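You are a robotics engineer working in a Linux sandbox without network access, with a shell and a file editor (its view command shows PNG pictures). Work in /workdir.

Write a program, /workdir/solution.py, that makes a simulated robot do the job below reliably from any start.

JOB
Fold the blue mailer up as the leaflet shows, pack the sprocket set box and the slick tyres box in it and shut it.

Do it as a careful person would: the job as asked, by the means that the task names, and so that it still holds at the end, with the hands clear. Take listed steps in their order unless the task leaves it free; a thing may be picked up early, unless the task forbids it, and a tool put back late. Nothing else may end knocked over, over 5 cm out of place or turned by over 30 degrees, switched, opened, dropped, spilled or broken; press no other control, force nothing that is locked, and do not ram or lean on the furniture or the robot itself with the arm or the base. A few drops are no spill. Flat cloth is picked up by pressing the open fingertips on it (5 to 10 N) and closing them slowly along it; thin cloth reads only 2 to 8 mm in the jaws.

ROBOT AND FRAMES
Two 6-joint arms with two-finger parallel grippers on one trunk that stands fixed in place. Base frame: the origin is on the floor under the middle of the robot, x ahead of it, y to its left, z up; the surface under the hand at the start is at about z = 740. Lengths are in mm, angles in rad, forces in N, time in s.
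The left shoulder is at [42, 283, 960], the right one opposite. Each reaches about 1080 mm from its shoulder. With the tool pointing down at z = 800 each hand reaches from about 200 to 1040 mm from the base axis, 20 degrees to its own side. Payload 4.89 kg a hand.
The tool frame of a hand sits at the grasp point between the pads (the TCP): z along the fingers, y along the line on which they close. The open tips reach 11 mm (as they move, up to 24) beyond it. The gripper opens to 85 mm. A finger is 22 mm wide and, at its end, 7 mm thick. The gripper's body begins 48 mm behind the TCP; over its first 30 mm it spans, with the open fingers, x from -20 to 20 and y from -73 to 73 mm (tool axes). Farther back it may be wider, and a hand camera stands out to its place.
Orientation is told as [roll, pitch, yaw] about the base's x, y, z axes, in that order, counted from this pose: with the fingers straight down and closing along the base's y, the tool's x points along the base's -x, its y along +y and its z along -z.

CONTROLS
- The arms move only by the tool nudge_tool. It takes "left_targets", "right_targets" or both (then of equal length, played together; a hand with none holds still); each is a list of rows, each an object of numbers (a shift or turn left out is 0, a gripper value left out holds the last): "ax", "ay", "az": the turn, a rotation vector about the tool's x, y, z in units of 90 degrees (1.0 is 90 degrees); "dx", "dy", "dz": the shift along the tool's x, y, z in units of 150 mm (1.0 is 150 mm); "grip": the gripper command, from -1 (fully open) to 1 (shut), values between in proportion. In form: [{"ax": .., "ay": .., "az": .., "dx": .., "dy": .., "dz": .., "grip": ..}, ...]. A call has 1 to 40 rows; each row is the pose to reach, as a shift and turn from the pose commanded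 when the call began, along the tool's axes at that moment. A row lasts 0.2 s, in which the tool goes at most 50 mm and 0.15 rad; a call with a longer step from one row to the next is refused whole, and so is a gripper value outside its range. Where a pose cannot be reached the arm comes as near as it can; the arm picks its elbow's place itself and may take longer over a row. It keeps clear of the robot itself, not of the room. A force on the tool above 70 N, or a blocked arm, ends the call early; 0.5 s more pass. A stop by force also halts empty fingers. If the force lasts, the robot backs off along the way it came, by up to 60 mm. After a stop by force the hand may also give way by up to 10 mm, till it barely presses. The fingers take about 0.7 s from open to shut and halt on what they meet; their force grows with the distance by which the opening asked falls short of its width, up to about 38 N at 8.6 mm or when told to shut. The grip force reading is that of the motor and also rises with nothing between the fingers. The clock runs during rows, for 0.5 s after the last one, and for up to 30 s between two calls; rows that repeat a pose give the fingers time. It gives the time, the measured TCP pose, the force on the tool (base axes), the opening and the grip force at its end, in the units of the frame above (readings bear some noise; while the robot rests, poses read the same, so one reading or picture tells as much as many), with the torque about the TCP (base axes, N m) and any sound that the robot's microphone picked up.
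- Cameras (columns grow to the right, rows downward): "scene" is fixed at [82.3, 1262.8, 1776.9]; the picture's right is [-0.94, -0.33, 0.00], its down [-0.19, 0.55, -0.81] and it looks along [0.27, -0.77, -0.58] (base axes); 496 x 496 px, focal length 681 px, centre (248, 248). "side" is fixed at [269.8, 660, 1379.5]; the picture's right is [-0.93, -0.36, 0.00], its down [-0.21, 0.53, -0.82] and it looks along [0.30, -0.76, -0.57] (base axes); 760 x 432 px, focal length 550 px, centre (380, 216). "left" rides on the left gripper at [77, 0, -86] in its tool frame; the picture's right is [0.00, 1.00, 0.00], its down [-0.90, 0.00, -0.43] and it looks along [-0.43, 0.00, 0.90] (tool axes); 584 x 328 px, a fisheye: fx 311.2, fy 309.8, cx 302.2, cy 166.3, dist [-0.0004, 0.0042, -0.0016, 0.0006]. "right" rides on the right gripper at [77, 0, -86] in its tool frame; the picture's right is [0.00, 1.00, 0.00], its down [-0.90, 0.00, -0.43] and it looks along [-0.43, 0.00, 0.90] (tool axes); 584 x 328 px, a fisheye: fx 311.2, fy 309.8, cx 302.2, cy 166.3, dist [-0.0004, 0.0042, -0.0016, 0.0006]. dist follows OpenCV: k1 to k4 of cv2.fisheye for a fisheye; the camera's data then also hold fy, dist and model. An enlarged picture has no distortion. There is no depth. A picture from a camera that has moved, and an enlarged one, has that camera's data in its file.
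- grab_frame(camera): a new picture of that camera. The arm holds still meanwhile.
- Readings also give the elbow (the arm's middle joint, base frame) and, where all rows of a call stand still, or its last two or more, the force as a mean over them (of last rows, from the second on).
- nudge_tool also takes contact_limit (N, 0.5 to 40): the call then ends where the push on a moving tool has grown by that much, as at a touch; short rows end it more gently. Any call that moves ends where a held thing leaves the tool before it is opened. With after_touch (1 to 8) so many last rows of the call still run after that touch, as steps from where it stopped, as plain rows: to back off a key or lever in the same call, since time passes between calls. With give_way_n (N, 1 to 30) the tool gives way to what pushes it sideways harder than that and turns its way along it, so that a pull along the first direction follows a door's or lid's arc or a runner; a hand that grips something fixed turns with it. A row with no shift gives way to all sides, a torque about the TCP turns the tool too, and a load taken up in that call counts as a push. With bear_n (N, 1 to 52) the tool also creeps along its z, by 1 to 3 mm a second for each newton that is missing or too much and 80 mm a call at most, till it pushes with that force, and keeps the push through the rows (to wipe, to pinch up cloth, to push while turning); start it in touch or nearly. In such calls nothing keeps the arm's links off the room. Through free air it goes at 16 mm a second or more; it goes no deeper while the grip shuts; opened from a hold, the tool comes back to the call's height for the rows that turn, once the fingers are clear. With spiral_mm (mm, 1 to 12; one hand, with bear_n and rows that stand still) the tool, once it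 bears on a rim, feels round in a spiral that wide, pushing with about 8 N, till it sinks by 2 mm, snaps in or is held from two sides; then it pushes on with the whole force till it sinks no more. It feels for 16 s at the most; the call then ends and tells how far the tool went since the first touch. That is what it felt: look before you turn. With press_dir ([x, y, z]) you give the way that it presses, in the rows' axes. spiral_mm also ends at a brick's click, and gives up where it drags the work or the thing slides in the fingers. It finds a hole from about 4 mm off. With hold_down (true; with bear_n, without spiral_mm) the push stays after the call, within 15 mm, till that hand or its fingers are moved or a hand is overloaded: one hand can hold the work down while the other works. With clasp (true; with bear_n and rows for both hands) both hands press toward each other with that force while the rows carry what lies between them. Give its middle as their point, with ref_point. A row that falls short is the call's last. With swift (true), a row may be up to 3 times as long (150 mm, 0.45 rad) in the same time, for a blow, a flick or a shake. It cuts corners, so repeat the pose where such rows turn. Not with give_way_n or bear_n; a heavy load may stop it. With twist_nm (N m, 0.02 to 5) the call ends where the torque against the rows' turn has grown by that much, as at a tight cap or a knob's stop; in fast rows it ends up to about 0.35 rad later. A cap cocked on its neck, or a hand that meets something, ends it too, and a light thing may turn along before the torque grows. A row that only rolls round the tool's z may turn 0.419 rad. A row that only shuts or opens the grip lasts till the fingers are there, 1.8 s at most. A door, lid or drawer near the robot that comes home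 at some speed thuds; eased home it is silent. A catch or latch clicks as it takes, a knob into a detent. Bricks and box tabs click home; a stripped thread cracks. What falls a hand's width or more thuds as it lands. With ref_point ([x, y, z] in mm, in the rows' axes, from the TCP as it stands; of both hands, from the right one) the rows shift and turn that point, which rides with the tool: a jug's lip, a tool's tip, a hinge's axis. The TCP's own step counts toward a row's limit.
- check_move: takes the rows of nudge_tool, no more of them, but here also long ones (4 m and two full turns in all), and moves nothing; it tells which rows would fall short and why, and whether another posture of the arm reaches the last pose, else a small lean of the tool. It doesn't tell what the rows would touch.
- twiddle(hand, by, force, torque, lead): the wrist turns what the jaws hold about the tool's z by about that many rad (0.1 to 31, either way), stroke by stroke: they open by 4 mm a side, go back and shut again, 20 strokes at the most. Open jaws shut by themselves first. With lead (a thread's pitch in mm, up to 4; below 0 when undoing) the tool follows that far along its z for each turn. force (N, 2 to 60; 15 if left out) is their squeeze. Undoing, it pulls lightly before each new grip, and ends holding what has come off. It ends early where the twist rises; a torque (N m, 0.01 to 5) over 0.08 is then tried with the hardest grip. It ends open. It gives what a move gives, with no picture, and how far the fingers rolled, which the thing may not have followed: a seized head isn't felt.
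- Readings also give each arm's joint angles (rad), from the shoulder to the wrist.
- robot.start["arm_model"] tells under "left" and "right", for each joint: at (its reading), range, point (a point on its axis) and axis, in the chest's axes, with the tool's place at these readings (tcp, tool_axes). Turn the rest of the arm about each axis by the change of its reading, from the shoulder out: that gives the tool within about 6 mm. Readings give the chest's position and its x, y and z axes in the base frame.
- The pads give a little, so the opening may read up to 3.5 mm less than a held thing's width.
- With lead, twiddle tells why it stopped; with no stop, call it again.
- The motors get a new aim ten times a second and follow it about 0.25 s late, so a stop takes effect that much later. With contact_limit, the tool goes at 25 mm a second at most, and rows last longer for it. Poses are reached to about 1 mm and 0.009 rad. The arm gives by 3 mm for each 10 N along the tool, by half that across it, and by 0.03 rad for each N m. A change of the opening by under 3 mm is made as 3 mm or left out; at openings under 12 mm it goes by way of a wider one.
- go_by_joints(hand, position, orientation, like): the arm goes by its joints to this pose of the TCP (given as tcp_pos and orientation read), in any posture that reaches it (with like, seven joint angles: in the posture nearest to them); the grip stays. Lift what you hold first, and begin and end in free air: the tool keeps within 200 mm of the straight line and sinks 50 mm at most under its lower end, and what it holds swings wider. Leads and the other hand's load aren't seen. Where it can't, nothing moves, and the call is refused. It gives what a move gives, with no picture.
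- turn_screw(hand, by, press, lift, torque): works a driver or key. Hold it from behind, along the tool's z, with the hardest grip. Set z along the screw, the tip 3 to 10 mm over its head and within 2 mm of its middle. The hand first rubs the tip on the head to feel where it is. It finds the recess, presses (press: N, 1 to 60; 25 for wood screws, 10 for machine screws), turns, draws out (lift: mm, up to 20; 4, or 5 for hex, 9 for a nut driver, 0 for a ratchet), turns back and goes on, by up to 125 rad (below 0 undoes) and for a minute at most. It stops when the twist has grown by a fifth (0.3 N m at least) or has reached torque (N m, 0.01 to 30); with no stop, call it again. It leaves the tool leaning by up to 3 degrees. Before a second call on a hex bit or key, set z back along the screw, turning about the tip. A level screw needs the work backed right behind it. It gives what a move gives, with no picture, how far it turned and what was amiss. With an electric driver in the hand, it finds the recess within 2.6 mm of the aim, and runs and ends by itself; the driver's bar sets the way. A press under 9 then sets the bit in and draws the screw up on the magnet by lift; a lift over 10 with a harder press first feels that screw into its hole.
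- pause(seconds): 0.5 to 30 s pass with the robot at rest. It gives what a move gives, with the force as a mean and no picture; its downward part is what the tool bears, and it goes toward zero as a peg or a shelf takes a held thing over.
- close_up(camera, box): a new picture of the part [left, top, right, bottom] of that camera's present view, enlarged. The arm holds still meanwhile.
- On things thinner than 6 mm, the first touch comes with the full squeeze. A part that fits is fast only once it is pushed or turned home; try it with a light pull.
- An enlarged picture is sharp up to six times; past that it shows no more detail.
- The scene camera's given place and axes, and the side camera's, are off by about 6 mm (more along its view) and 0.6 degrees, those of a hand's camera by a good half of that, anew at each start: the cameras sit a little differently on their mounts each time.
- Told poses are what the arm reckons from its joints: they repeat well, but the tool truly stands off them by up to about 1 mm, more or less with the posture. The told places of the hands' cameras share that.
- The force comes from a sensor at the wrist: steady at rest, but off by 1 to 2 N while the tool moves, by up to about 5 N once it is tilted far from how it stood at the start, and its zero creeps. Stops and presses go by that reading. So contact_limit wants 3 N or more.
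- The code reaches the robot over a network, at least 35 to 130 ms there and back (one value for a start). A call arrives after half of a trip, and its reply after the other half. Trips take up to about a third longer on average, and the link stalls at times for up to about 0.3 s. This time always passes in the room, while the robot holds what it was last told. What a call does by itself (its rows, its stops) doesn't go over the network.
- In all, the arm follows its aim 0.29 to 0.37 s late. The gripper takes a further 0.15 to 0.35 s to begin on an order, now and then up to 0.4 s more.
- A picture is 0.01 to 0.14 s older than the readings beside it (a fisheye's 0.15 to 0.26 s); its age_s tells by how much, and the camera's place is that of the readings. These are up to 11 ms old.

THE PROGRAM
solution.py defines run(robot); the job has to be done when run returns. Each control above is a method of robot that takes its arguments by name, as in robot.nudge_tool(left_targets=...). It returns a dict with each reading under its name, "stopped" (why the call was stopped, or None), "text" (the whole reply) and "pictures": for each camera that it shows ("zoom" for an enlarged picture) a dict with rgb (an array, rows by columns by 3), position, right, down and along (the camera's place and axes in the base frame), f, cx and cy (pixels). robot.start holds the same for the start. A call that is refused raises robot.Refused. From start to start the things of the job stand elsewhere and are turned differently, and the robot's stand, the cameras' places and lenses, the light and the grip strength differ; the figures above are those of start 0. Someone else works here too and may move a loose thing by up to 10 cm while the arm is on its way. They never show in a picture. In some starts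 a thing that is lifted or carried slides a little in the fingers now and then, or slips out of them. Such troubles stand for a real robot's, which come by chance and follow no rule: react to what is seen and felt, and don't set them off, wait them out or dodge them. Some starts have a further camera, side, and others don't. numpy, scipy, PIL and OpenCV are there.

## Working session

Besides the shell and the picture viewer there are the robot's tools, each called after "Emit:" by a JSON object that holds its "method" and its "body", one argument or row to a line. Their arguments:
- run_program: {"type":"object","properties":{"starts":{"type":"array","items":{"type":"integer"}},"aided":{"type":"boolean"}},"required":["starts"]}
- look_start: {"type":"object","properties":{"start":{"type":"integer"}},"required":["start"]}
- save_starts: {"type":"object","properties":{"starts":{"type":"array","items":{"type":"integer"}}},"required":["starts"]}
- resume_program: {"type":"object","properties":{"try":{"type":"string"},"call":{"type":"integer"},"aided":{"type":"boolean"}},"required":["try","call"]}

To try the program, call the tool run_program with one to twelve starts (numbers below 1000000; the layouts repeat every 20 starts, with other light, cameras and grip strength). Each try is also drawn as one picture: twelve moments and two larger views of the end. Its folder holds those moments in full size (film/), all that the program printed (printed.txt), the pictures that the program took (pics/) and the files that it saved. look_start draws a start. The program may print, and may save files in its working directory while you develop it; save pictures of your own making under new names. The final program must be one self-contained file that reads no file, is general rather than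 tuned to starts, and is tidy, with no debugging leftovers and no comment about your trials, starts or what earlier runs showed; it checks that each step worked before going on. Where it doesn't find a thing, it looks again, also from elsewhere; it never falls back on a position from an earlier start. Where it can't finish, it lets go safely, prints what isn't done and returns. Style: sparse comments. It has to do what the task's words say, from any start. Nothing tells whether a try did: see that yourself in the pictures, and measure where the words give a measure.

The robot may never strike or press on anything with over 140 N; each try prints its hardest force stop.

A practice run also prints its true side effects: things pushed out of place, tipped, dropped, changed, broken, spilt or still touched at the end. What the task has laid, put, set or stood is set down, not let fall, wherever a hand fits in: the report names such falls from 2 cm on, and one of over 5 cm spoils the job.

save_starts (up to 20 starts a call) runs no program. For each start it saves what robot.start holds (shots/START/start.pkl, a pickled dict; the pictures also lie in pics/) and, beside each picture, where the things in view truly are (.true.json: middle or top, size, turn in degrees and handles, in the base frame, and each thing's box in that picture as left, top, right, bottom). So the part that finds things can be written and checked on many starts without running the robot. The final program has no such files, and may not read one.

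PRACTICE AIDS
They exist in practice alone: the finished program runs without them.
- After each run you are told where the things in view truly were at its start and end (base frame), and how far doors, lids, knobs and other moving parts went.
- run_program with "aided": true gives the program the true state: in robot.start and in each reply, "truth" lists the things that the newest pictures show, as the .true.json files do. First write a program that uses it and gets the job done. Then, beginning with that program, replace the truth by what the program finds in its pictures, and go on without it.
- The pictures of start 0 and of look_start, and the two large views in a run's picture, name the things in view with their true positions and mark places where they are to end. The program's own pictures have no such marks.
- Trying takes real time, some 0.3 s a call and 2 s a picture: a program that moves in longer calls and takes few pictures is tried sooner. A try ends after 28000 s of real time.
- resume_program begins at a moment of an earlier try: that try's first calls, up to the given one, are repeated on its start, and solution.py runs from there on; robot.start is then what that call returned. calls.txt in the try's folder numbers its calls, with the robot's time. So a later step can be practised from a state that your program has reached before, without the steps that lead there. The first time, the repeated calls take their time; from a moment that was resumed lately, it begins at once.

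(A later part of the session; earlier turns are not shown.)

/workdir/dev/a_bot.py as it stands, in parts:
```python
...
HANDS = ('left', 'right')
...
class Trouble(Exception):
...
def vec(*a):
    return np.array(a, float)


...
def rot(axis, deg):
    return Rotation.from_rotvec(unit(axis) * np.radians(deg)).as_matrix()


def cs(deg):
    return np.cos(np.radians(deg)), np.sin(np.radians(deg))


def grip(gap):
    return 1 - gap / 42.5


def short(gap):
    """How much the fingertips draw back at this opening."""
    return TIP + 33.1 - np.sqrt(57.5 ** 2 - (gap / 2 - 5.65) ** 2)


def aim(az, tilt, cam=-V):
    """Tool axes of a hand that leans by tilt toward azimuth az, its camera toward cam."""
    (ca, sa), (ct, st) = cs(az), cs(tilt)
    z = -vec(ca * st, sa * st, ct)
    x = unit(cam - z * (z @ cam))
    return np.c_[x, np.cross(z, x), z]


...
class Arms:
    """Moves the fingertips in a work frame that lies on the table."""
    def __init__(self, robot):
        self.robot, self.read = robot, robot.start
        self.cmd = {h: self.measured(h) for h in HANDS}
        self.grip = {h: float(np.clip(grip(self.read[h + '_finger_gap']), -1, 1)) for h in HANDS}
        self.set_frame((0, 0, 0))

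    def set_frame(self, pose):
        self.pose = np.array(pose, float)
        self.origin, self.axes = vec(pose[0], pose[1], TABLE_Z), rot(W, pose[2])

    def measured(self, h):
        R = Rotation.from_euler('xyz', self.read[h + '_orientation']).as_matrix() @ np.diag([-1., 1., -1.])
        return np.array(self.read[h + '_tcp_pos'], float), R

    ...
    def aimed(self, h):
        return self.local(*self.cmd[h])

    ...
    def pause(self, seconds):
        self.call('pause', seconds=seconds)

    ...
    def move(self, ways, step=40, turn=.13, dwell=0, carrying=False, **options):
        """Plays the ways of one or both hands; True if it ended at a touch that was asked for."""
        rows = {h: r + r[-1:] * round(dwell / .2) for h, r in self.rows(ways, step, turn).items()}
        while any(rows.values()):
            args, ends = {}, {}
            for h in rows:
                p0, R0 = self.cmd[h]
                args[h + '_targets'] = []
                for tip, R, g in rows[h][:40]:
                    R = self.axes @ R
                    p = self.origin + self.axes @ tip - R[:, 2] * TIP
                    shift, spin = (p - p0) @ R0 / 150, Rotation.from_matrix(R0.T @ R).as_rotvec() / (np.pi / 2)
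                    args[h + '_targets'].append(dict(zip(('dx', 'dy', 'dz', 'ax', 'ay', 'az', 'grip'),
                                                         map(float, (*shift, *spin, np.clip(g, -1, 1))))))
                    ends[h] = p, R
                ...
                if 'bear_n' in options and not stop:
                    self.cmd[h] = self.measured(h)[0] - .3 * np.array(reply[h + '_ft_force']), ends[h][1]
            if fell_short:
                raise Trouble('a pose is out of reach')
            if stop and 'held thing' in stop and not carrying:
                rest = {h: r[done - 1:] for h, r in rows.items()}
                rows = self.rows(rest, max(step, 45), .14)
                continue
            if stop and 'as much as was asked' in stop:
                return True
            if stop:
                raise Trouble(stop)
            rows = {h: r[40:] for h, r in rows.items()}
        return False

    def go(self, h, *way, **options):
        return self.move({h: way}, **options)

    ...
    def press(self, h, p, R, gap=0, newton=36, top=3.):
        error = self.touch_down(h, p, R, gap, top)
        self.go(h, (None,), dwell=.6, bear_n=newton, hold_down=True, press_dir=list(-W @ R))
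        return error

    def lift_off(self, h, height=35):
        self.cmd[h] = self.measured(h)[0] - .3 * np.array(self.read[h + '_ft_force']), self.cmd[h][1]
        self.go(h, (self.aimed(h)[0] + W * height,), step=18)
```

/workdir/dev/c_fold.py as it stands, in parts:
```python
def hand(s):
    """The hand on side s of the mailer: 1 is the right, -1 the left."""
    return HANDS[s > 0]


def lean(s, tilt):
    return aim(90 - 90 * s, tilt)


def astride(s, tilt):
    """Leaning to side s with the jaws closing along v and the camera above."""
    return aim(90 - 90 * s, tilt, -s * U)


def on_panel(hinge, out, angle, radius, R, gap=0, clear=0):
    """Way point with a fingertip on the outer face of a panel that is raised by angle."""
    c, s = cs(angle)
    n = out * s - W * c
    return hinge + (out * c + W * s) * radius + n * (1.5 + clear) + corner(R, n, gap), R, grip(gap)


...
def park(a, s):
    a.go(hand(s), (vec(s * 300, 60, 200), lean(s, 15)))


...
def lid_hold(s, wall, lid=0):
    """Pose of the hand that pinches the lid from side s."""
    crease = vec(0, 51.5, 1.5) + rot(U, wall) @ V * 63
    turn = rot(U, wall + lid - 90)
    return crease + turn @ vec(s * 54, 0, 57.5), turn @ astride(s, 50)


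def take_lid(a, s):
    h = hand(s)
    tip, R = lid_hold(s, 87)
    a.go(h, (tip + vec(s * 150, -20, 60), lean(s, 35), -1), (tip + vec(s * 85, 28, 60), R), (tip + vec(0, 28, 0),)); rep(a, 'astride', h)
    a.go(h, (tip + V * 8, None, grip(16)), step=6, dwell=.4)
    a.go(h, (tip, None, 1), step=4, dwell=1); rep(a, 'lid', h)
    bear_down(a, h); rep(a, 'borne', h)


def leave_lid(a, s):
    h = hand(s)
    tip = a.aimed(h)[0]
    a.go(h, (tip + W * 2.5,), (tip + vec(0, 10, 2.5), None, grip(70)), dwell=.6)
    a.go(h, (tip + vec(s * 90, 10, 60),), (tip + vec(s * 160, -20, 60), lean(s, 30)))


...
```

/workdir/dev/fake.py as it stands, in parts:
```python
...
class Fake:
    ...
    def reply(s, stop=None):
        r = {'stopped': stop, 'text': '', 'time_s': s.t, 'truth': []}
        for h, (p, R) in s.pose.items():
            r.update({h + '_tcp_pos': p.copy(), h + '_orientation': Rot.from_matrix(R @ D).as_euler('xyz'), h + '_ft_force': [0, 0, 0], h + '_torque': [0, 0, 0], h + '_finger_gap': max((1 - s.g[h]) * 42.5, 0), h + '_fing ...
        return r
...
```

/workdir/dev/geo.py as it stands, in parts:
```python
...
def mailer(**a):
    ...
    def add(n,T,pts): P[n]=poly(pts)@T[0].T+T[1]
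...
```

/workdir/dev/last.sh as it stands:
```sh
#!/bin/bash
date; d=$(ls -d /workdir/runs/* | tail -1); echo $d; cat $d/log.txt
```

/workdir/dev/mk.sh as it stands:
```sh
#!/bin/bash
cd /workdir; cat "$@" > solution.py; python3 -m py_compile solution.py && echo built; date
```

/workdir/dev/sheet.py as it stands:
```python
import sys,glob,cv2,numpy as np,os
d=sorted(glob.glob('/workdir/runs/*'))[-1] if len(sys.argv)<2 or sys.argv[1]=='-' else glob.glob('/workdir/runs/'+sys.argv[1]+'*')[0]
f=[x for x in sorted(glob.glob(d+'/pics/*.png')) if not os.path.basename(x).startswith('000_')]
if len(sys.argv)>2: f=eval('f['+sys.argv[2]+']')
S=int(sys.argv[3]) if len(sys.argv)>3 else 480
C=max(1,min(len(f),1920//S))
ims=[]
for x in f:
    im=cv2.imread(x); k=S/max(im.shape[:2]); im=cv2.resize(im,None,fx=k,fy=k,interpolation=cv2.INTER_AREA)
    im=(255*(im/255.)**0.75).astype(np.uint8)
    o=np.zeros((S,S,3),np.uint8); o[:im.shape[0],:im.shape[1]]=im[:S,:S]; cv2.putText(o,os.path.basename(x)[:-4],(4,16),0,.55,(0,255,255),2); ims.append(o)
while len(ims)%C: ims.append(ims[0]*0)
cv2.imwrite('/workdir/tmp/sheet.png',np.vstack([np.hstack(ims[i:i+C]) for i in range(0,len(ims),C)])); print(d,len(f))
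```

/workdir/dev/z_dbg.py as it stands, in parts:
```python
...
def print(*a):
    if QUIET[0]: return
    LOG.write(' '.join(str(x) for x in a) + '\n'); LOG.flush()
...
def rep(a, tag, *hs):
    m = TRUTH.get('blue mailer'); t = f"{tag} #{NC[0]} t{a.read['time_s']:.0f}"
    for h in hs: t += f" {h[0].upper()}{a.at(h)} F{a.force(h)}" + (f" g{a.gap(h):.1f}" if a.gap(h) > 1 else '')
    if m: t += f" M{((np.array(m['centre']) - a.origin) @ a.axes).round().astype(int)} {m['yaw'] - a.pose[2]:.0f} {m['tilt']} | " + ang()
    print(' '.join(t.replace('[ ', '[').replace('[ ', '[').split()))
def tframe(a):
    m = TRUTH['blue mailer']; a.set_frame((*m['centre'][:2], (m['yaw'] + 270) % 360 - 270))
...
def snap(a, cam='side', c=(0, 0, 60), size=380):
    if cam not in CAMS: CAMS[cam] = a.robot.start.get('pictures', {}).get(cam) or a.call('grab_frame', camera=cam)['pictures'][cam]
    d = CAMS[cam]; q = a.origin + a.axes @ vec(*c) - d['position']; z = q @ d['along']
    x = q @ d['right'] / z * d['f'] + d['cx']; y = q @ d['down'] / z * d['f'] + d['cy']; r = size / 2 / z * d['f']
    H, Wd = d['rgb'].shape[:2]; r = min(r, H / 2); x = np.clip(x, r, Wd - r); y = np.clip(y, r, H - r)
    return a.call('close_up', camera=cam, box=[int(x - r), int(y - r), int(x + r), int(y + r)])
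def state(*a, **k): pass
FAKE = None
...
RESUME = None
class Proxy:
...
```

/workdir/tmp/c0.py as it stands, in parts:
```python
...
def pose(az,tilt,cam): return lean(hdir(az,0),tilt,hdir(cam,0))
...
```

View /workdir/runs/030_start13/film.png

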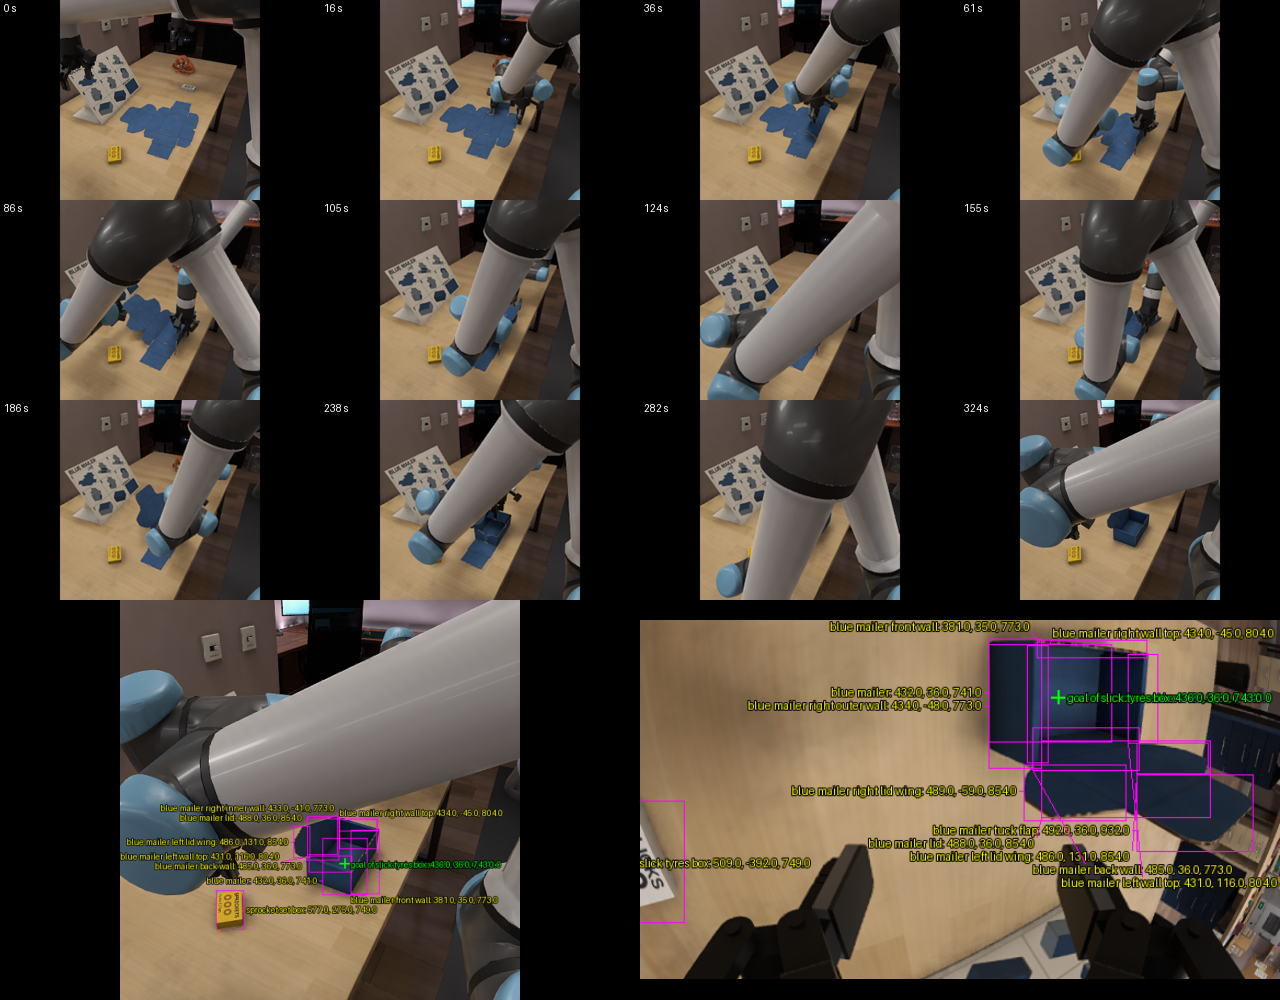

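```bash
cd /workdir && python3 -c "
import pickle
f=open('runs/030_start13/replies.pkl','rb'); R=[]
while True:
    try: R.append(pickle.load(f))
    except EOFError: break
print(len(R))
for t in R[-1]['truth']:
    if any(k in t['name'] for k in ('lid','tuck','box')) or t['name']=='blue mailer': print({k:v for k,v in t.items() if k not in ('box',)})
print(R[-1]['text'][:1500])
print(R[-1]['pictures'].keys())
"; tail -8 runs/030_start13/log.txt; tail -5 runs/030_start13/calls.txt | cut -c1-200
```

```text
123
{'name': 'blue mailer', 'centre': [432.0, 36.0, 741.0], 'size': [166.0, 103.0, 3.0], 'yaw': -89.0, 'tilt': 0, 'foot_top_z': [740.0, 743.0]}
{'name': 'sprocket set box', 'centre': [577.0, 275.0, 749.0], 'size': [78.0, 50.0, 18.0], 'yaw': 129.0, 'tilt': 0, 'foot_top_z': [740.0, 758.0]}
{'name': 'slick tyres box', 'centre': [509.0, -392.0, 749.0], 'size': [84.0, 46.0, 18.0], 'yaw': 1.0, 'tilt': 0, 'foot_top_z': [740.0, 758.0]}
{'name': 'blue mailer right lid wing', 'centre': [489.0, -59.0, 854.0], 'handles': [[490.0, -82.0, 864.0]], 'moves': 'turns', 'axis': [-0.05, 0.0, -1.0], 'pivot': [489.0, -36.0, 853.0], 'now': -0.2, 'shut_open': [90.0, 0.0]}
{'name': 'blue mailer tuck flap', 'centre': [492.0, 36.0, 932.0], 'handles': [[493.0, 36.0, 952.0]], 'moves': 'turns', 'axis': [0.01, -1.0, 0.0], 'pivot': [491.0, 36.0, 904.0], 'now': 0.0, 'shut_open': [90.0, 0.0]}
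{'name': 'blue mailer lid', 'centre': [488.0, 36.0, 854.0], 'moves': 'turns', 'axis': [0.01, -1.0, 0.0], 'pivot': [485.0, 36.0, 804.0], 'now': -2.1, 'shut_open': [90.0, 0.0]}
{'name': 'blue mailer left lid wing', 'centre': [486.0, 131.0, 854.0], 'handles': [[487.0, 154.0, 864.0]], 'moves': 'turns', 'axis': [0.05, 0.0, 1.0], 'pivot': [487.0, 108.0, 853.0], 'now': 0.3, 'shut_open': [90.0, 0.0]}
time_s: 324.4
left_tcp_pos: [487.2, 347.7, 962.1]
left_orientation: [-0.265, -0.002, 0.002]
left_ft_force: [0.4, -0.5, 0.6]
left_torque: [0.08, 0.06, 0.01]
left_finger_gap: 0.0
left_finger_force: 27.5
left_joint angles: [-0.298, -0.101, 0.0, 2.149, 1.967, 1.316, -0.309]
left_elbow: [21.0, 401.1, 1383.1]
right_tcp_pos: [466.3, -187.4, 939.1]
right_orientation: [0.525, 0.0, 0.003]
right_ft_force: [-0.3, 0.3, -0.3]
right_torque: [0.03, -0.02, 0.0]
right_finger_gap: 70.7
right_finger_force: 0.1
right_joint angles: [-0.058, -0.037, 0.0, 2.243, 2.171, 1.045, -0.07]
right_elbow: [45.0, -412.2, 1385.0]
right joints allow a turn about the tool's z of: [2.967, -2.967]
chest position: [-0.1, 0.0, 960.0]
chest axes: [[1.0, 0.0, 0.0], [0.0, 1.0, 0.0], [0.0, 0.0, 1.0]]
dict_keys([])
shut #112 t305 L[-79.3 3.7 25.1] F[5.1 -0.6 10.9] g9.6 M[1 -2 1] -1 0 | LOW90 LWT71 LIW109
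open #113 t308 L[-79.1 3.5 25.6] F[0.5 -0.5 0.7] g26.4 M[3 -3 2] 0 1 | LWT79 LIW101
away #114 t310 L[-79.2 1.8 85.3] F[0. 0.1 0. ] M[3 -3 2] 0 1 |
   ! 116 ['heard: click']
top #116 t313 L[-78.9 1.6 66.7] F[0.3 -0.3 1.6] M[3 -3 2] 0 0 | LWT81 LIW98
seat #117 t316 L[-77.7 2.1 65. ] F[-0.2 -5.8 21.9] M[3 -2 2] 0 0 | LWT93 LIW86
off #118 t316 L[-79. 0.5 94. ] F[-0. -0.1 0. ] M[3 -4 3] 0 1 |
end #122 t324 M[4 3 1] 1 0 | L-2
118 316.5 s nudge_tool
119 316.6 s close_up
120 318.7 s nudge_tool
121 320.5 s nudge_tool
122 324.4 s nudge_tool
```

```bash
cd /workdir && cat > dev/d_finish.py <<'EOF'


def pack(a, s, centre, along, size, floor):
    """The hand on side s puts a box, long side along v, on a floor of this height in the mailer."""
    h, width = hand(s), size[1]
    along = along * (1 if along[1] > 0 else -1)
    R, wide, tight = aim(0, 0, -along), width + 26, width - 9
    tip = centre * vec(1, 1, 0) - along * 11 + W * (3.5 - short(width))
    a.go(h, (tip + W * 110, R, grip(wide)), (tip + W * 30,)); rep(a, 'above', h)
    a.go(h, (tip,), step=12)
    a.go(h, (None, None, grip(tight)), dwell=1); rep(a, 'grip', h)
    z, R = tip[2], lean(s, 0)
    a.go(h, (tip + W * 15,), (vec(s * 170, -8, z + 15), R), (vec(s * 150, -8, z + 78),), (vec(0, -8, z + 78),), step=30, carrying=True); rep(a, 'over', h)
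    a.go(h, (vec(0, -8, z + floor + 8),), step=12, carrying=True)
    a.go(h, (vec(0, -8, z + floor - 6),), step=4, contact_limit=4, carrying=True); rep(a, 'set', h)
    a.go(h, (None, None, grip(width + 9)), dwell=.6)
    a.go(h, (vec(0, -8, 100),), (vec(s * 150, -30, 130),), step=25); rep(a, 'out', h)


def fold_wing(a, s):
    """One finger takes the wing round while the other comes to lie behind the lid."""
    h, R = hand(s), astride(s, 56)

    def at(angle, gap=48):
        c, t = cs(angle)
        v = 54.5 - 36 * t + 1.5 * c + 7.3 * np.clip((95 - angle) / 20, 0, 1)
        return vec(s * (78 + 36 * c + 1.5 * t), v + gap / 2, 97) + R[:, 2] * short(gap), R, grip(gap)
    start = at(-20)
    a.go(h, (start[0] + vec(s * 90, -40, 50), lean(s, 35), start[2]), (start[0] + vec(s * 60, 0, 30), R), start); rep(a, 'behind', h)
    a.go(h, *map(at, (0, 25, 50, 75, 95, 120)), step=12); rep(a, 'w120', h)
    a.go(h, at(140, 30), at(152, 21), at(162, 14), step=5, dwell=4.4); rep(a, 'wing', *HANDS)
    a.go(h, at(140, 48), dwell=.4, step=8)
    a.go(h, at(115), at(90), at(65), (at(65)[0] + vec(s * 50, 0, 35),), step=20); rep(a, 'rel', h)


def bend_flap(a, s):
    h, R = hand(s), astride(s, 50)

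    def at(angle):
        return on_panel(vec(s * 18, 55, 164), V, 90 + angle, 43, R)
    a.go(h, (vec(s * 150, 100, 200), R, 1), at(-35))
    a.go(h, *map(at, (-10, 15, 40, 65, 90, 110)), step=12, dwell=3.6); rep(a, 'flap', *HANDS)
    a.go(h, *map(at, (90, 65, 40)), (vec(s * 130, 20, 220),), step=25); rep(a, 'rel', h)


def hold_side(a, s):
    h, R = hand(s), astride(s, 28)
    a.go(h, (vec(s * 140, -5, 120), R, grip(44)))
    a.press(h, (s * 89.5, -5), R, 44, 22, 61); rep(a, 'side', h)


def shut(a, s):
    """The jaws stand astride lid and flap, and hold the flap in till it is behind the front wall."""
    h, R, hinge = hand(s), astride(s, 30), vec(s * 12, 52.5, 64.5)

    def jaws(front, gap):
        return front + vec(0, gap / 2, 5.5) + R[:, 2] * short(gap), R, grip(gap)

    def on(angle, radius):
        return rot(U, angle) @ vec(0, 1.5, radius)

    def wedge(lid, flap, radius, gap=None):
        front = hinge + rot(U, lid) @ W * 99.5 + on(lid + flap, radius)
        c, t = cs(lid)
        return jaws(front, gap or hinge[1] - ((front - hinge)[2] * t - 1.5) / c - front[1])

    def behind(lid, gap=72):
        return jaws(hinge + on(lid, 48) - V * gap, gap)
    start = wedge(0, 40, 30, 44)
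    a.go(h, (vec(s * 130, 55, 200), R, start[2]), start)
    a.go(h, wedge(0, 70, 30, 44), wedge(2, 90, 30, 44), wedge(6, 108, 30, 40), wedge(15, 112, 30), step=8); rep(a, 'astride', *HANDS)
    a.go(h, wedge(28, 114, 30), wedge(40, 117, 29), wedge(50, 118, 27), step=8); rep(a, 'l50', *HANDS); snap(a)
    a.go(h, wedge(58, 118, 24), wedge(66, 111, 21), step=5); rep(a, 'l66', *HANDS)
    a.go(h, behind(67), dwell=.4, step=6); rep(a, 'let', *HANDS)
    a.go(h, behind(78), behind(90), step=3, dwell=1); rep(a, 'l90', *HANDS)
    a.pause(4); rep(a, 'held', *HANDS)
    a.lift_off(h, 40); rep(a, 'off', *HANDS)
    a.lift_off(hand(-s), 40); rep(a, 'off')
    a.move({h: [(vec(s * 200, 0, 200),)], hand(-s): [(vec(-s * 200, 0, 200),)]})
    a.pause(10); rep(a, 'end'); snap(a)
EOF
cat > dev/e6.py <<'EOF'
def tbox(a, name):
    t = TRUTH[name]
    return (np.array(t['centre']) - a.origin) @ a.axes, rot(W, t['yaw'] - a.pose[2]) @ U, t['size']
def run(robot):
    a = Arms(Proxy(robot)); tframe(a)
    BOX = dict(FW=90, BW=90, **{n + k: 90 for n in 'LR' for k in ('FE', 'BE', 'OW', 'WT', 'IW')})
    try:
        s = -1
        if FAKE:
            a.set_frame((a.pose[0] - (25 if a.pose[0] > 450 else 0), 0, -90)); park(a, 1); park(a, -1); rep(a, 'parked')
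        state(a, BOX)
        pack(a, -1, *tbox(a, 'sprocket set box'), 3); park(a, -1)
        pack(a, 1, *tbox(a, 'slick tyres box'), 21); rep(a, 'packed')
        print([tbox(a, n)[:2] for n in ('sprocket set box', 'slick tyres box')] if not FAKE else '')
        if not FAKE: tframe(a)
        state(a, BOX, ('L',), ('RLW', 'LLW'))
        take_lid(a, s); state(a, BOX, ('L', 'LLW', 'RLW'))
        fold_wing(a, -s); state(a, dict(BOX, RLW=90), ('L', 'LLW', 'TF'))
        bend_flap(a, -s); state(a, dict(BOX, RLW=90, TF=62), ('L',), ('LLW', 'ROW', 'RWT'))
        hold_side(a, -s); leave_lid(a, s); rep(a, 'left'); state(a, dict(BOX, RLW=90, TF=62), ('LLW',), ('L',))
        fold_wing(a, s); state(a, BOX, ('L', 'LLW', 'RLW', 'TF'))
        shut(a, s)
    except Trouble as e: print('Trouble', e)
EOF
dev/mk.sh dev/a_bot.py dev/z_dbg.py dev/c_fold.py dev/d_finish.py dev/e6.py && time python3 dev/fake.py 13 12 14 17
```

```text
built
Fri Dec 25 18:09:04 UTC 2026
== 13 t136 grip: lE0(pad+/sproc); over: lE0(pad+/sproc) lM4(plug/TF); set: lM1(pad+/base); out: lM2(plug/L); grip: rE0(pad+/slick); over: rE0(pad+/slick) rM4(plug/TF); set: rM2(plug/L); out: rM3(plug/TF); ; astride: lM6(spr+/LLW); lid: lM0(fol+/LLW); borne: lM0(fol+/LLW); left: lM0(fol+/LLW); wing: lM5(fol-/L)
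== 12 t136 grip: lE0(pad+/sproc); over: lE0(pad+/sproc) lM4(plug/TF); set: lM1(pad+/base); out: lM2(plug/L); grip: rE0(pad+/slick); over: rE0(pad+/slick) rM4(plug/TF); set: rM2(plug/L); out: rM2(plug/TF); ; astride: lM6(spr+/LLW); lid: lM0(fol+/LLW); borne: lM0(fol+/LLW); left: lM0(fol+/LLW); wing: lM5(fol-/L)
== 14 t139 grip: lE0(pad+/sproc); over: lE0(pad+/sproc) lM4(plug/TF); set: lM1(pad+/base); out: lM2(plug/L); grip: rE0(pad+/slick); over: rE0(pad+/slick) rM4(plug/TF); set: rM2(plug/L); out: rM3(plug/TF); ; astride: lM6(spr+/LLW); lid: lM0(fol+/LLW); borne: lM0(fol+/LLW); left: lM0(fol+/LLW); wing: lM5(fol-/L)
== 17 t134 grip: lE0(pad+/sproc); over: lE0(pad+/sproc) lM4(plug/TF); set: lM1(pad+/base); out: lM2(plug/L); grip: rE0(pad+/slick); over: rE0(pad+/slick) rM4(plug/TF); set: rM2(plug/L); out: rM2(plug/TF); ; astride: lM6(spr+/LLW); lid: lM0(fol+/LLW); borne: lM0(fol+/LLW); left: lM0(fol+/LLW); wing: lM5(fol-/L)
real	0m13.232s
user	0m19.992s
sys	0m0.246s
```

```bash
cd /workdir && python3 - <<'EOF'
s=open('dev/d_finish.py').read()
s=s.replace("""    R, wide, tight = aim(0, 0, -along), width + 26, width - 9
""","""    R, wide, tight = aim(np.degrees(np.arctan2(-along[1], -along[0])), 5, -along), width + 26, width - 9
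""").replace("W * (3.5 - short(width))","W * (4.5 - short(width))").replace("z, R = tip[2], lean(s, 0)","z, R = tip[2], aim(270, 5)")
open('dev/d_finish.py','w').write(s)
EOF
dev/mk.sh dev/a_bot.py dev/z_dbg.py dev/c_fold.py dev/d_finish.py dev/e6.py && python3 dev/fake.py 13 12
```

```text
built
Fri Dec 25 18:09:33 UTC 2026
== 13 t136 grip: lE0(pad+/sproc); over: lE0(pad+/sproc); set: lM2(pad+/base); grip: rE0(pad+/slick); over: rE0(pad+/slick); ; astride: lM6(spr+/LLW); lid: lM0(fol+/LLW); borne: lM0(fol+/LLW); left: lM0(fol+/LLW); wing: lM5(fol-/L)
== 12 t136 grip: lE0(pad+/sproc); over: lE0(pad+/sproc); set: lM2(pad+/base); grip: rE0(pad+/slick); over: rE0(pad+/slick); ; astride: lM6(spr+/LLW); lid: lM0(fol+/LLW); borne: lM0(fol+/LLW); left: lM0(fol+/LLW); wing: lM5(fol-/L)
```

Emit:
{"method": "resume_program", "body": {
  "try": "030_start13",
  "call": 122,
  "aided": true
}}

```text
start 13: the program ran to its end; ended at 468 s after 56 calls; force stops 0; side effects: none; picture: runs/031_start13/film.png
truly, at the start (base frame, mm): blue mailer middle [451.0, -15.0, 741.0], turned -83.0 degrees; sprocket set box middle [577.0, 275.0, 749.0], turned 129.0 degrees; blue mailer inside top [455.0, -14.0, 743.0], turned -83.0 degrees; slick tyres box middle [509.0, -392.0, 749.0], turned 1.0 degrees; blue mailer right inner wall middle [474.0, -197.0, 741.0], turned to -0.0 degrees (shut 90.0, open 0.0); blue mailer right wall top middle [469.0, -163.0, 741.0], turned to -0.0 degrees (shut 90.0, open 0.0); blue mailer right back ear middle [544.0, -106.0, 741.0], turned to 0.0 degrees (shut 90.0, open 0.0); blue mailer left lid wing middle [602.0, 100.0, 741.0], turned to 0.0 degrees (shut 90.0, open 0.0); blue mailer right outer wall middle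 [465.0, -129.0, 741.0], turned to -0.0 degrees (shut 90.0, open 0.0); blue mailer right lid wing middle [626.0, -88.0, 741.0], turned to 0.0 degrees (shut 90.0, open 0.0); blue mailer left back ear middle [519.0, 97.0, 741.0], turned to 0.0 degrees (shut 90.0, open 0.0); blue mailer right front ear middle [383.0, -127.0, 741.0], turned to -0.0 degrees (shut 90.0, open 0.0); blue mailer tuck flap middle [691.0, 16.0, 741.0], turned to -0.0 degrees (shut 90.0, open 0.0); blue mailer left inner wall middle [428.0, 168.0, 741.0], turned to -0.0 degrees (shut 90.0, open 0.0); blue mailer left wall top middle [432.0, 134.0, 741.0], turned to -0.0 degrees (shut 90.0, open 0.0); blue mailer lid middle [614.0, 6.0, 741.0], turned to -0.0 degrees (shut 90.0, open 0.0)
truly, at the end (base frame, mm): blue mailer middle [436.0, 37.0, 741.0], turned -90.0 degrees; sprocket set box middle [438.0, 38.0, 752.0], turned -179.0 degrees; blue mailer inside top [440.0, 37.0, 743.0], turned -90.0 degrees; slick tyres box middle [439.0, 38.0, 770.0], turned 1.0 degrees; blue mailer left lid wing middle [432.0, 108.0, 818.0], turned to 92.7 degrees (shut 90.0, open 0.0); blue mailer right lid wing middle [433.0, -33.0, 818.0], turned to 95.4 degrees (shut 90.0, open 0.0); blue mailer left wall top middle [435.0, 117.0, 804.0], turned to 91.4 degrees (shut 90.0, open 0.0); blue mailer right wall top middle [436.0, -43.0, 804.0], turned to 93.9 degrees (shut 90.0, open 0.0); blue mailer left outer wall middle [435.0, 120.0, 773.0], turned to 89.6 degrees (shut 90.0, open 0.0); blue mailer right outer wall middle [436.0, -47.0, 773.0], turned to 89.6 degrees (shut 90.0, open 0.0); blue mailer left inner wall middle [435.0, 113.0, 774.0], turned to 87.9 degrees (shut 90.0, open 0.0); blue mailer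 left front ear middle [406.0, 117.0, 772.0], turned to 89.4 degrees (shut 90.0, open 0.0); blue mailer right inner wall middle [436.0, -40.0, 773.0], turned to 85.4 degrees (shut 90.0, open 0.0); blue mailer left back ear middle [463.0, 117.0, 771.0], turned to 89.5 degrees (shut 90.0, open 0.0); blue mailer right front ear middle [407.0, -43.0, 772.0], turned to 89.7 degrees (shut 90.0, open 0.0); blue mailer right back ear middle [465.0, -43.0, 771.0], turned to 89.5 degrees (shut 90.0, open 0.0)
truly, parts that move: blue mailer right inner wall turns from 90 (shut) to 0 (open) degrees: -0 at the start, -0 to 109.2 on the way, 85.4 at the end; blue mailer right wall top turns from 90 (shut) to 0 (open) degrees: -0 at the start, -1.3 to 94.7 on the way, 93.9 at the end; blue mailer right back ear turns from 90 (shut) to 0 (open) degrees: 0 at the start, -8 to 157.6 on the way, 89.5 at the end; blue mailer left lid wing turns from 90 (shut) to 0 (open) degrees: 0 at the start, -0.3 to 159.7 on the way, 92.7 at the end; blue mailer right outer wall turns from 90 (shut) to 0 (open) degrees: -0 at the start, -0.1 to 90.5 on the way, 89.6 at the end; blue mailer right lid wing turns from 90 (shut) to 0 (open) degrees: 0 at the start, -0.9 to 162.9 on the way, 95.4 at the end; blue mailer left back ear turns from 90 (shut) to 0 (open) degrees: 0 at the start, -8 to 153.5 on the way, 89.5 at the end; blue mailer right front ear turns from 90 (shut) to 0 (open) degrees: -0 at the start, -39.9 to 161.4 on the way, 89.7 at the end
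```

```bash
cd /workdir && dev/last.sh | cut -c1-220
```

```text
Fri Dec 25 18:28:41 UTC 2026
/workdir/runs/031_start13
above #1 t327 L[-245. 142. 31.6] F[-0.1 0.3 1.2] g76.0 M[0 0 1] 0 0 | FW89 BW89 L-2 LBE89 LOW90 LWT93 LIW86 RFE89 RBE89 ROW90 RWT94 RIW85
grip #3 t331 L[-245. 142.2 1.9] F[0.2 -0.3 1.4] g49.3 M[0 0 1] 0 0 |
over #4 t335 L[0.2 -8.5 79.6] F[-0.3 -0.2 0.1] g49.3 M[0 0 1] 0 0 | LFE89
set #6 t338 L[-0.1 -8.5 4.6] F[0.1 -0. 1.9] g49.3 M[0 1 1] 0 0 |
out #8 t343 L[-149.6 -31. 129.5] F[0.3 -0.6 0.6] g59.2 M[0 1 1] 0 0 |
above #10 t348 R[429.6 57.6 32.6] F[-0.6 -1.3 -0.5] g70.7 M[0 1 1] 0 0 |
grip #12 t352 R[429.4 57.3 2.4] F[-0.5 -2.1 -0.7] g45.1 M[0 1 1] 0 0 |
over #13 t356 R[-0.4 -8.5 80.8] F[0.5 -1.6 -1.2] g45.1 M[0 1 1] 0 0 |
set #15 t359 R[-0.4 -8.2 23.5] F[0.1 -2.2 0.8] g45.1 M[0 1 1] 0 0 |
out #17 t364 R[150.2 -30.6 129.8] F[0.2 -1.2 -0.4] g55.2 M[0 1 1] 0 0 |
packed #17 t364 M[0 1 1] 0 0 |
[(array([ 0.1,  4. , 12. ]), array([ 0., -1.,  0.])), (array([ 0.1,  4. , 30. ]), array([0., 1., 0.]))]
astride #18 t368 L[-54.6 85. 121.7] F[0.8 0.8 1.8] g85.1 M[0 0 1] 0 0 |
lid #20 t373 L[-54.1 57.6 121.5] F[-0.2 1.1 1.8] g2.9 M[1 3 1] 0 0 |
borne #21 t374 L[-54.1 57.7 121.5] F[0.3 0.4 7.4] g2.9 M[1 3 2] 0 0 |
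behind #22 t378 R[109.2 99.3 95.6] F[2.2 0.1 0.7] g48.3 M[1 3 2] 0 0 |
w120 #23 t381 R[59.4 45.8 95.6] F[3.8 -0.2 1.3] g48.3 M[1 2 2] -1 0 | RLW117
   ! 24 ['stopped in row 7 (right hand): the held thing left the tool; the commanded pose is now the measured one']
wing #25 t388 L[-54.9 56.8 121.3] F[-1.4 -1.2 0.9] g3.2 R[45.1 49.4 97.2] F[3.9 1.2 0.3] g12.8 M[-1 0 1] -1 0 | RLW163
rel #27 t392 R[142.5 53.4 130.7] F[1.4 0.3 0.7] g48.3 M[0 2 1] -1 0 | RLW96
flap #29 t401 L[-54.5 56.8 121.3] F[0.8 -0.2 1.3] g3.2 R[11.2 6.8 160.1] F[1.8 -0. 3. ] M[-1 1 2] -1 0 | TF109
rel #30 t403 R[129.3 19.5 220.2] F[1.7 -0.5 0.8] M[0 2 2] -1 0 | TF62
side #34 t409 R[88.3 -4.3 59.7] F[2.1 -3.5 21.4] g45.1 M[0 2 2] -1 0 |
left #36 t416 M[0 2 1] -1 0 |
behind #37 t420 L[-109.9 98.9 98.2] F[0.2 0.3 1.8] g48.0 M[0 2 1] -1 0 |
w120 #38 t423 L[-60.4 45.5 97.8] F[-1.9 0.7 2. ] g48.0 M[0 2 3] -1 1 | L5 LLW118
wing #39 t429 L[-46.2 48. 99.1] F[-0.9 0.8 1.7] g14.1 R[88.7 -3.9 59.1] F[3.5 -1.2 20.2] g44.8 M[0 2 2] -1 0 | L0 LLW160
rel #41 t432 L[-143.2 53.4 132.1] F[0.5 0.8 1. ] g48.0 M[0 2 1] -1 0 | BW90 LLW93
astride #43 t437 L[-13.3 16.4 152.6] F[0.9 -0. 5.9] g32.0 R[88.6 -3.5 59. ] F[2.1 -1.5 22.4] g45.1 M[0 3 1] -1 0 | L14 TF101
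l50 #44 t441 L[-13. -12.6 109.6] F[1.7 -1.1 5.6] g41.6 R[88.8 -3.3 58.9] F[2.5 -1.4 21.9] g45.1 M[0 3 1] -1 0 | L48 TF106 LWT92 LIW87
l66 #47 t443 L[-12.5 -15.9 91.3] F[0.8 -2.7 9.9] g55.2 R[89. -3.2 58.7] F[3.5 -1.3 21.1] g45.1 M[0 3 1] -1 0 | L62 TF96
let #48 t444 L[-9.6 -27.9 85.2] F[-0.5 3. 3.3] g72.8 R[89.1 -3.1 58.6] F[4. -1.5 21.2] g45.1 M[-1 3 1] -1 0 | TF66
l90 #49 t448 L[-9.8 -33.3 67.6] F[-0.4 0.7 4.8] g72.8 R[89.1 -3.2 58.6] F[4.1 -1.3 22.5] g45.6 M[-1 3 1] -1 0 | L84 TF61
held #50 t452 L[-9.9 -33.3 67.6] F[-0.3 0.5 4.7] g72.8 R[89. -3.2 58.6] F[4.2 -1.6 22.5] g45.1 M[-1 3 1] -1 0 |
off #51 t454 L[-9.7 -33.5 106.4] F[0.4 -0. 1. ] g72.3 R[89. -3.2 58.5] F[4.3 -1.2 22.2] g45.1 M[-1 3 1] -1 0 | L51
   ! 52 ['stopped in row 3 (right hand): the held thing left the tool; the commanded pose is now the measured one']
off #53 t456 M[-1 3 1] -1 0 |
end #55 t468 M[-1 3 1] -1 0 |
```

View /workdir/runs/031_start13/film.png

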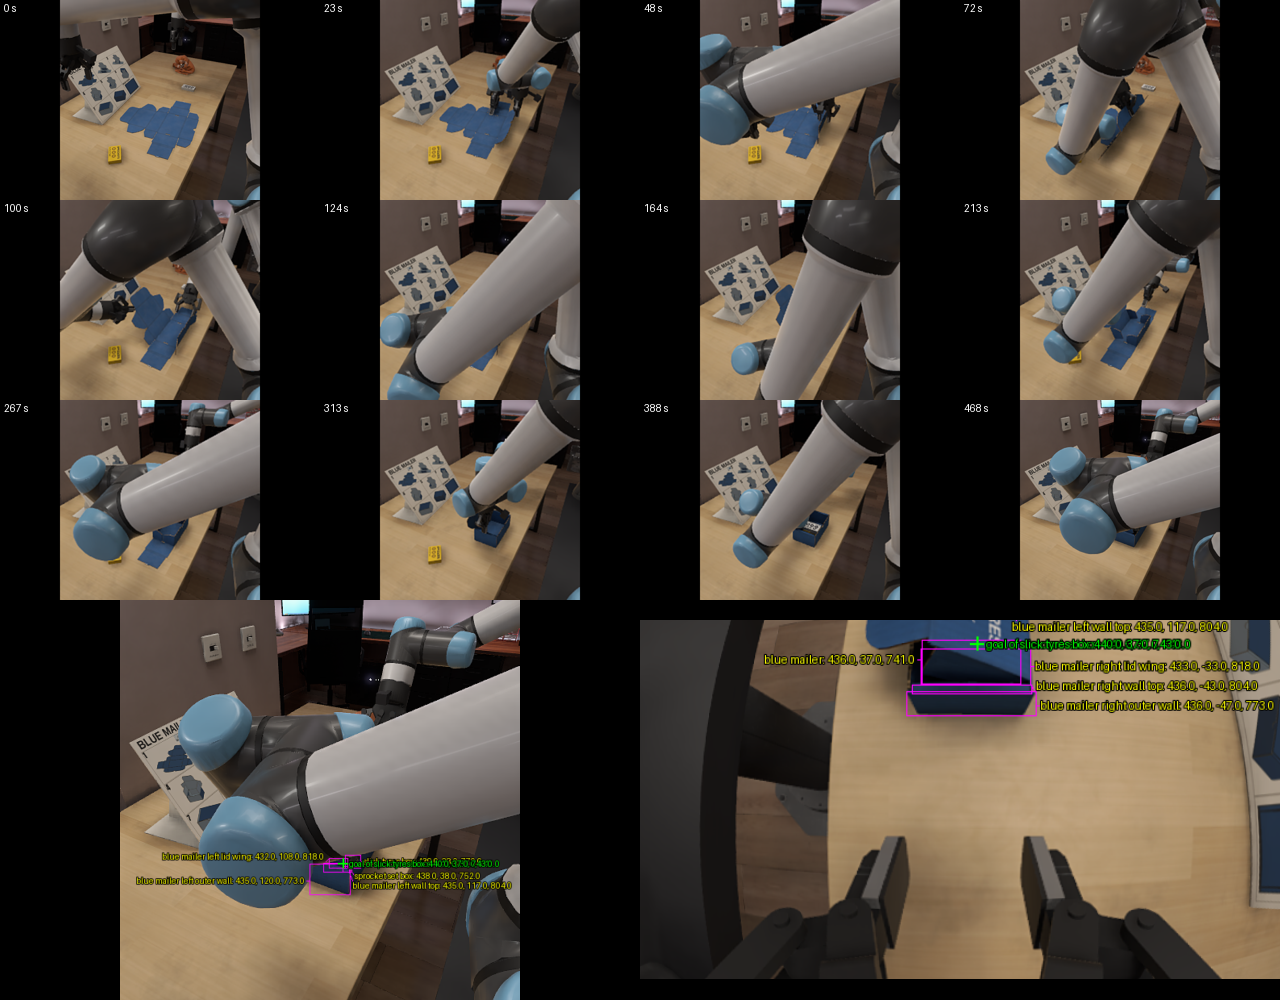

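```bash
cd /workdir && ls runs/031_start13/pics; python3 dev/sheet.py - '0:4' 600; python3 - <<'EOF'
import pickle,numpy as np
f=open('runs/031_start13/replies.pkl','rb'); R=[]
while True:
    try: R.append(pickle.load(f))
    except EOFError: break
for n in (17,41,43,44,47,48,49):
    T={t['name']:t for t in R[n]['truth']}
    print(n,T.get('blue mailer',{}).get('centre'),[(k[12:],T[k]['pivot'],T[k]['now']) for k in ('blue mailer lid','blue mailer tuck flap','blue mailer front wall') if k in T],R[n]['left_tcp_pos'],R[n]['left_orientation'],R[n]['left_finger_gap'],R[n]['left_finger_force'],R[n]['left_torque'])
EOF
```

```text
208_side.json
208_side.png
209_zoom.json
209_zoom.png
220_zoom.json
220_zoom.png
/workdir/runs/031_start13 3
17 [433.0, 36.0, 741.0] [('lid', [485.0, 36.0, 804.0], -2.1), ('tuck flap', [490.0, 36.0, 904.0], 0.0), ('front wall', [381.0, 35.0, 741.0], 89.4)] [485.8, 343.0, 963.3] [-0.26, -0.002, 0.019] 59.2 0.0 [-0.01, 0.03, 0.01]
41 [435.0, 36.0, 741.0] [('lid', [487.0, 37.0, 804.0], -0.8), ('front wall', [384.0, 36.0, 741.0], 89.5)] [483.8, 200.0, 885.5] [0.001, 0.979, 1.576] 48.0 0.1 [0.14, 0.09, -0.08]
43 [436.0, 36.0, 741.0] [('lid', [486.0, 37.0, 804.0], 14.0), ('tuck flap', [461.0, 37.0, 901.0], 101.2), ('front wall', [384.0, 36.0, 741.0], 89.5)] [449.1, 61.6, 913.4] [0.002, 0.525, 1.578] 32.0 2.0 [0.15, 0.13, -0.01]
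44 [436.0, 36.0, 741.0] [('lid', [486.0, 37.0, 804.0], 47.5), ('tuck flap', [412.0, 36.0, 871.0], 106.1), ('front wall', [384.0, 36.0, 741.0], 89.6)] [420.2, 60.7, 870.4] [0.002, 0.522, 1.574] 41.6 2.5 [0.14, 0.11, -0.02]
47 [436.0, 36.0, 741.0] [('lid', [488.0, 37.0, 804.0], 61.7), ('tuck flap', [400.0, 36.0, 852.0], 96.3), ('front wall', [384.0, 36.0, 741.0], 89.5)] [416.8, 60.2, 852.1] [-0.003, 0.522, 1.572] 55.2 5.1 [0.15, -0.11, 0.0]
48 [436.0, 37.0, 741.0] [('lid', [486.0, 37.0, 804.0], 61.7), ('tuck flap', [397.0, 36.0, 850.0], 66.4), ('front wall', [384.0, 36.0, 741.0], 89.5)] [404.8, 57.1, 846.0] [-0.007, 0.525, 1.572] 72.8 2.1 [0.22, 0.02, 0.01]
49 [436.0, 37.0, 741.0] [('lid', [486.0, 37.0, 804.0], 83.6), ('tuck flap', [387.0, 36.0, 814.0], 60.8), ('front wall', [384.0, 36.0, 741.0], 89.5)] [399.4, 57.2, 828.4] [-0.007, 0.525, 1.571] 72.8 0.8 [0.17, 0.03, -0.01]
```

View /workdir/tmp/sheet.png

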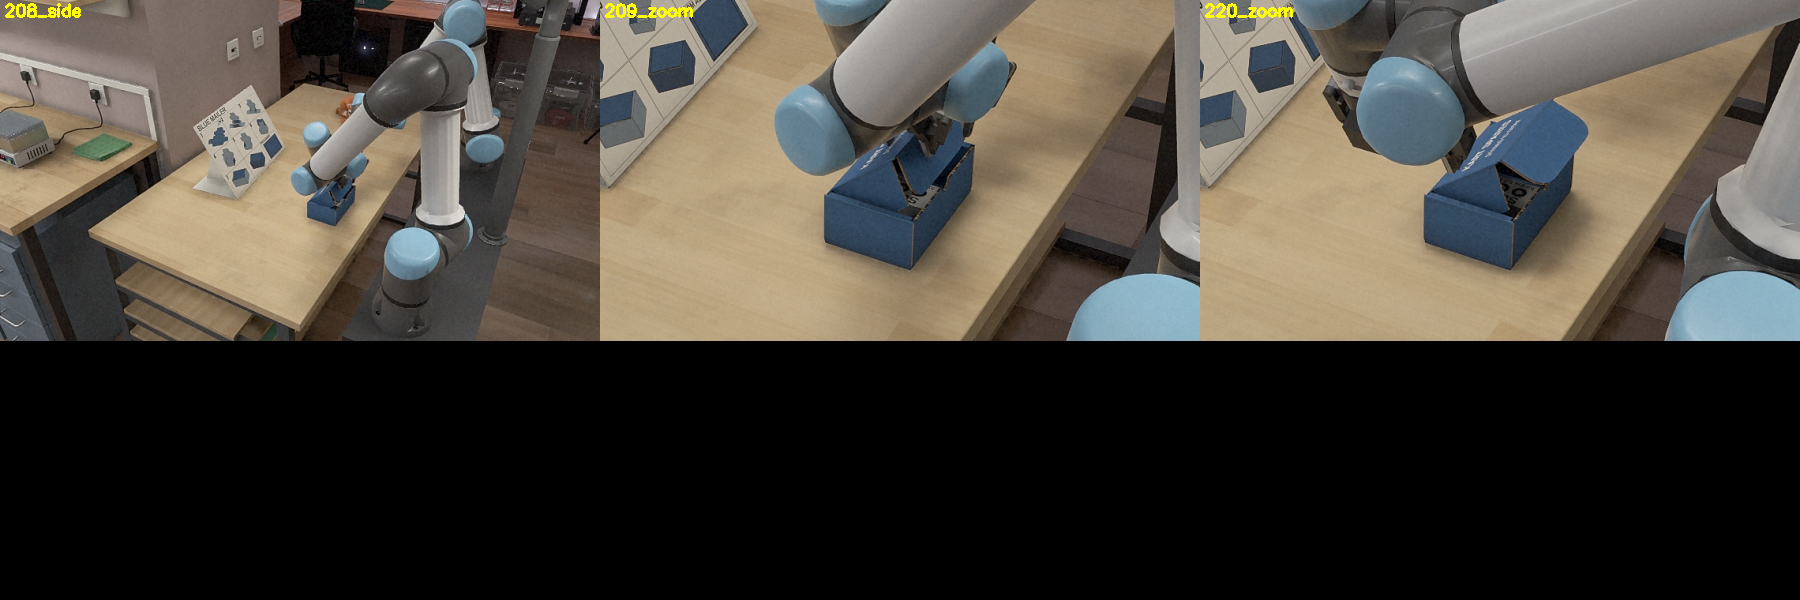

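```bash
cd /workdir && python3 - <<'EOF'
s=open('dev/a_bot.py').read()
s=s.replace("""        self.set_frame((0, 0, 0))

    def set_frame""","""        self.pressing = set()
        self.set_frame((0, 0, 0))

    def set_frame""")
old=s[s.index("            for h in rows:\n                self.grip[h] = rows"):s.index("            if stop and 'as much as was asked' in stop:")]
new="""            idle = {h: [self.aimed(h)] for h in HANDS if h not in rows and h not in self.pressing}
            for h in rows:
                self.grip[h] = rows[h][:done][-1][2]
                self.cmd[h] = ends[h]
                self.pressing.discard(h)
                if 'bear_n' in options:
                    self.cmd[h] = self.measured(h)[0] - .3 * np.array(reply[h + '_ft_force']), ends[h][1]
            if stop or fell_short:
                self.cmd.update({h: self.measured(h) for h in HANDS if h not in self.pressing})
            if fell_short:
                raise Trouble('a pose is out of reach')
            if stop and 'held thing' in stop and not carrying:
                rest = {h: r[done - 1:] for h, r in rows.items()}
                rows = self.rows(rest if options else {**idle, **rest}, max(step, 45), .14)
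                continue
"""
s=s.replace(old,new)
s=s.replace("""press_dir=list(-W @ R))
        return error""","""press_dir=list(-W @ R))
        self.pressing.add(h)
        return error""")
open('dev/a_bot.py','w').write(s)
s=open('dev/z_dbg.py').read()
s=s.replace("""t += f" {h[0].upper()}{a.at(h)} F""","""t += f" {h[0].upper()}{a.at(h)} e{a.at(h) - a.aimed(h)[0]} F""")
open('dev/z_dbg.py','w').write(s)
s=open('dev/c_fold.py').read()
s=s.replace("""def take_lid(a, s):
    h = hand(s)
    tip, R = lid_hold(s, 87)""","""def take_lid(a, s, wall=87):
    h = hand(s)
    tip, R = lid_hold(s, wall)""")
open('dev/c_fold.py','w').write(s)
s=open('dev/d_finish.py').read()
s=s.replace("vec(0, gap / 2, 5.5)","vec(0, gap / 2, 2.5)").replace("vec(s * 12, 52.5, 64.5)","vec(s * 12, 52, 64)")
s=s.replace("wedge(28, 114, 30), wedge(40, 117, 29), wedge(50, 118, 27), step=8); rep(a, 'l50', *HANDS); snap(a)","wedge(28, 116, 30), wedge(40, 121, 30), wedge(50, 122, 29), step=8); rep(a, 'l50', *HANDS)")
s=s.replace("a.go(h, wedge(58, 118, 24), wedge(66, 111, 21), step=5)","a.go(h, wedge(58, 116, 26), step=4); rep(a, 'l58', h)\n    a.go(h, wedge(67, 108, 22), step=4)")
s=s.replace("behind(67)","behind(68)").replace("behind(90)","behind(91)")
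s=s.replace("a.pause(10); rep(a, 'end'); snap(a)","a.pause(10); rep(a, 'end'); snap(a); a.pause(10); rep(a, 'end')")
open('dev/d_finish.py','w').write(s)
s=open('dev/e6.py').read()
s=s.replace("""        pack(a, -1, *tbox(a, 'sprocket set box'), 3); park(a, -1)
        pack(a, 1, *tbox(a, 'slick tyres box'), 21); rep(a, 'packed')
        print([tbox(a, n)[:2] for n in ('sprocket set box', 'slick tyres box')] if not FAKE else '')
""","").replace("take_lid(a, s)","take_lid(a, s, 88.8)")
open('dev/e7.py','w').write(s)
EOF
dev/mk.sh dev/a_bot.py dev/z_dbg.py dev/c_fold.py dev/d_finish.py dev/e7.py && python3 dev/fake.py 13
```

```text
built
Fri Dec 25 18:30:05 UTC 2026
== 13 t111 lid: lM0(spr+/LLW); borne: lM0(fol+/LLW); left: lM0(fol+/LLW); wing: lM5(fol-/L)
```

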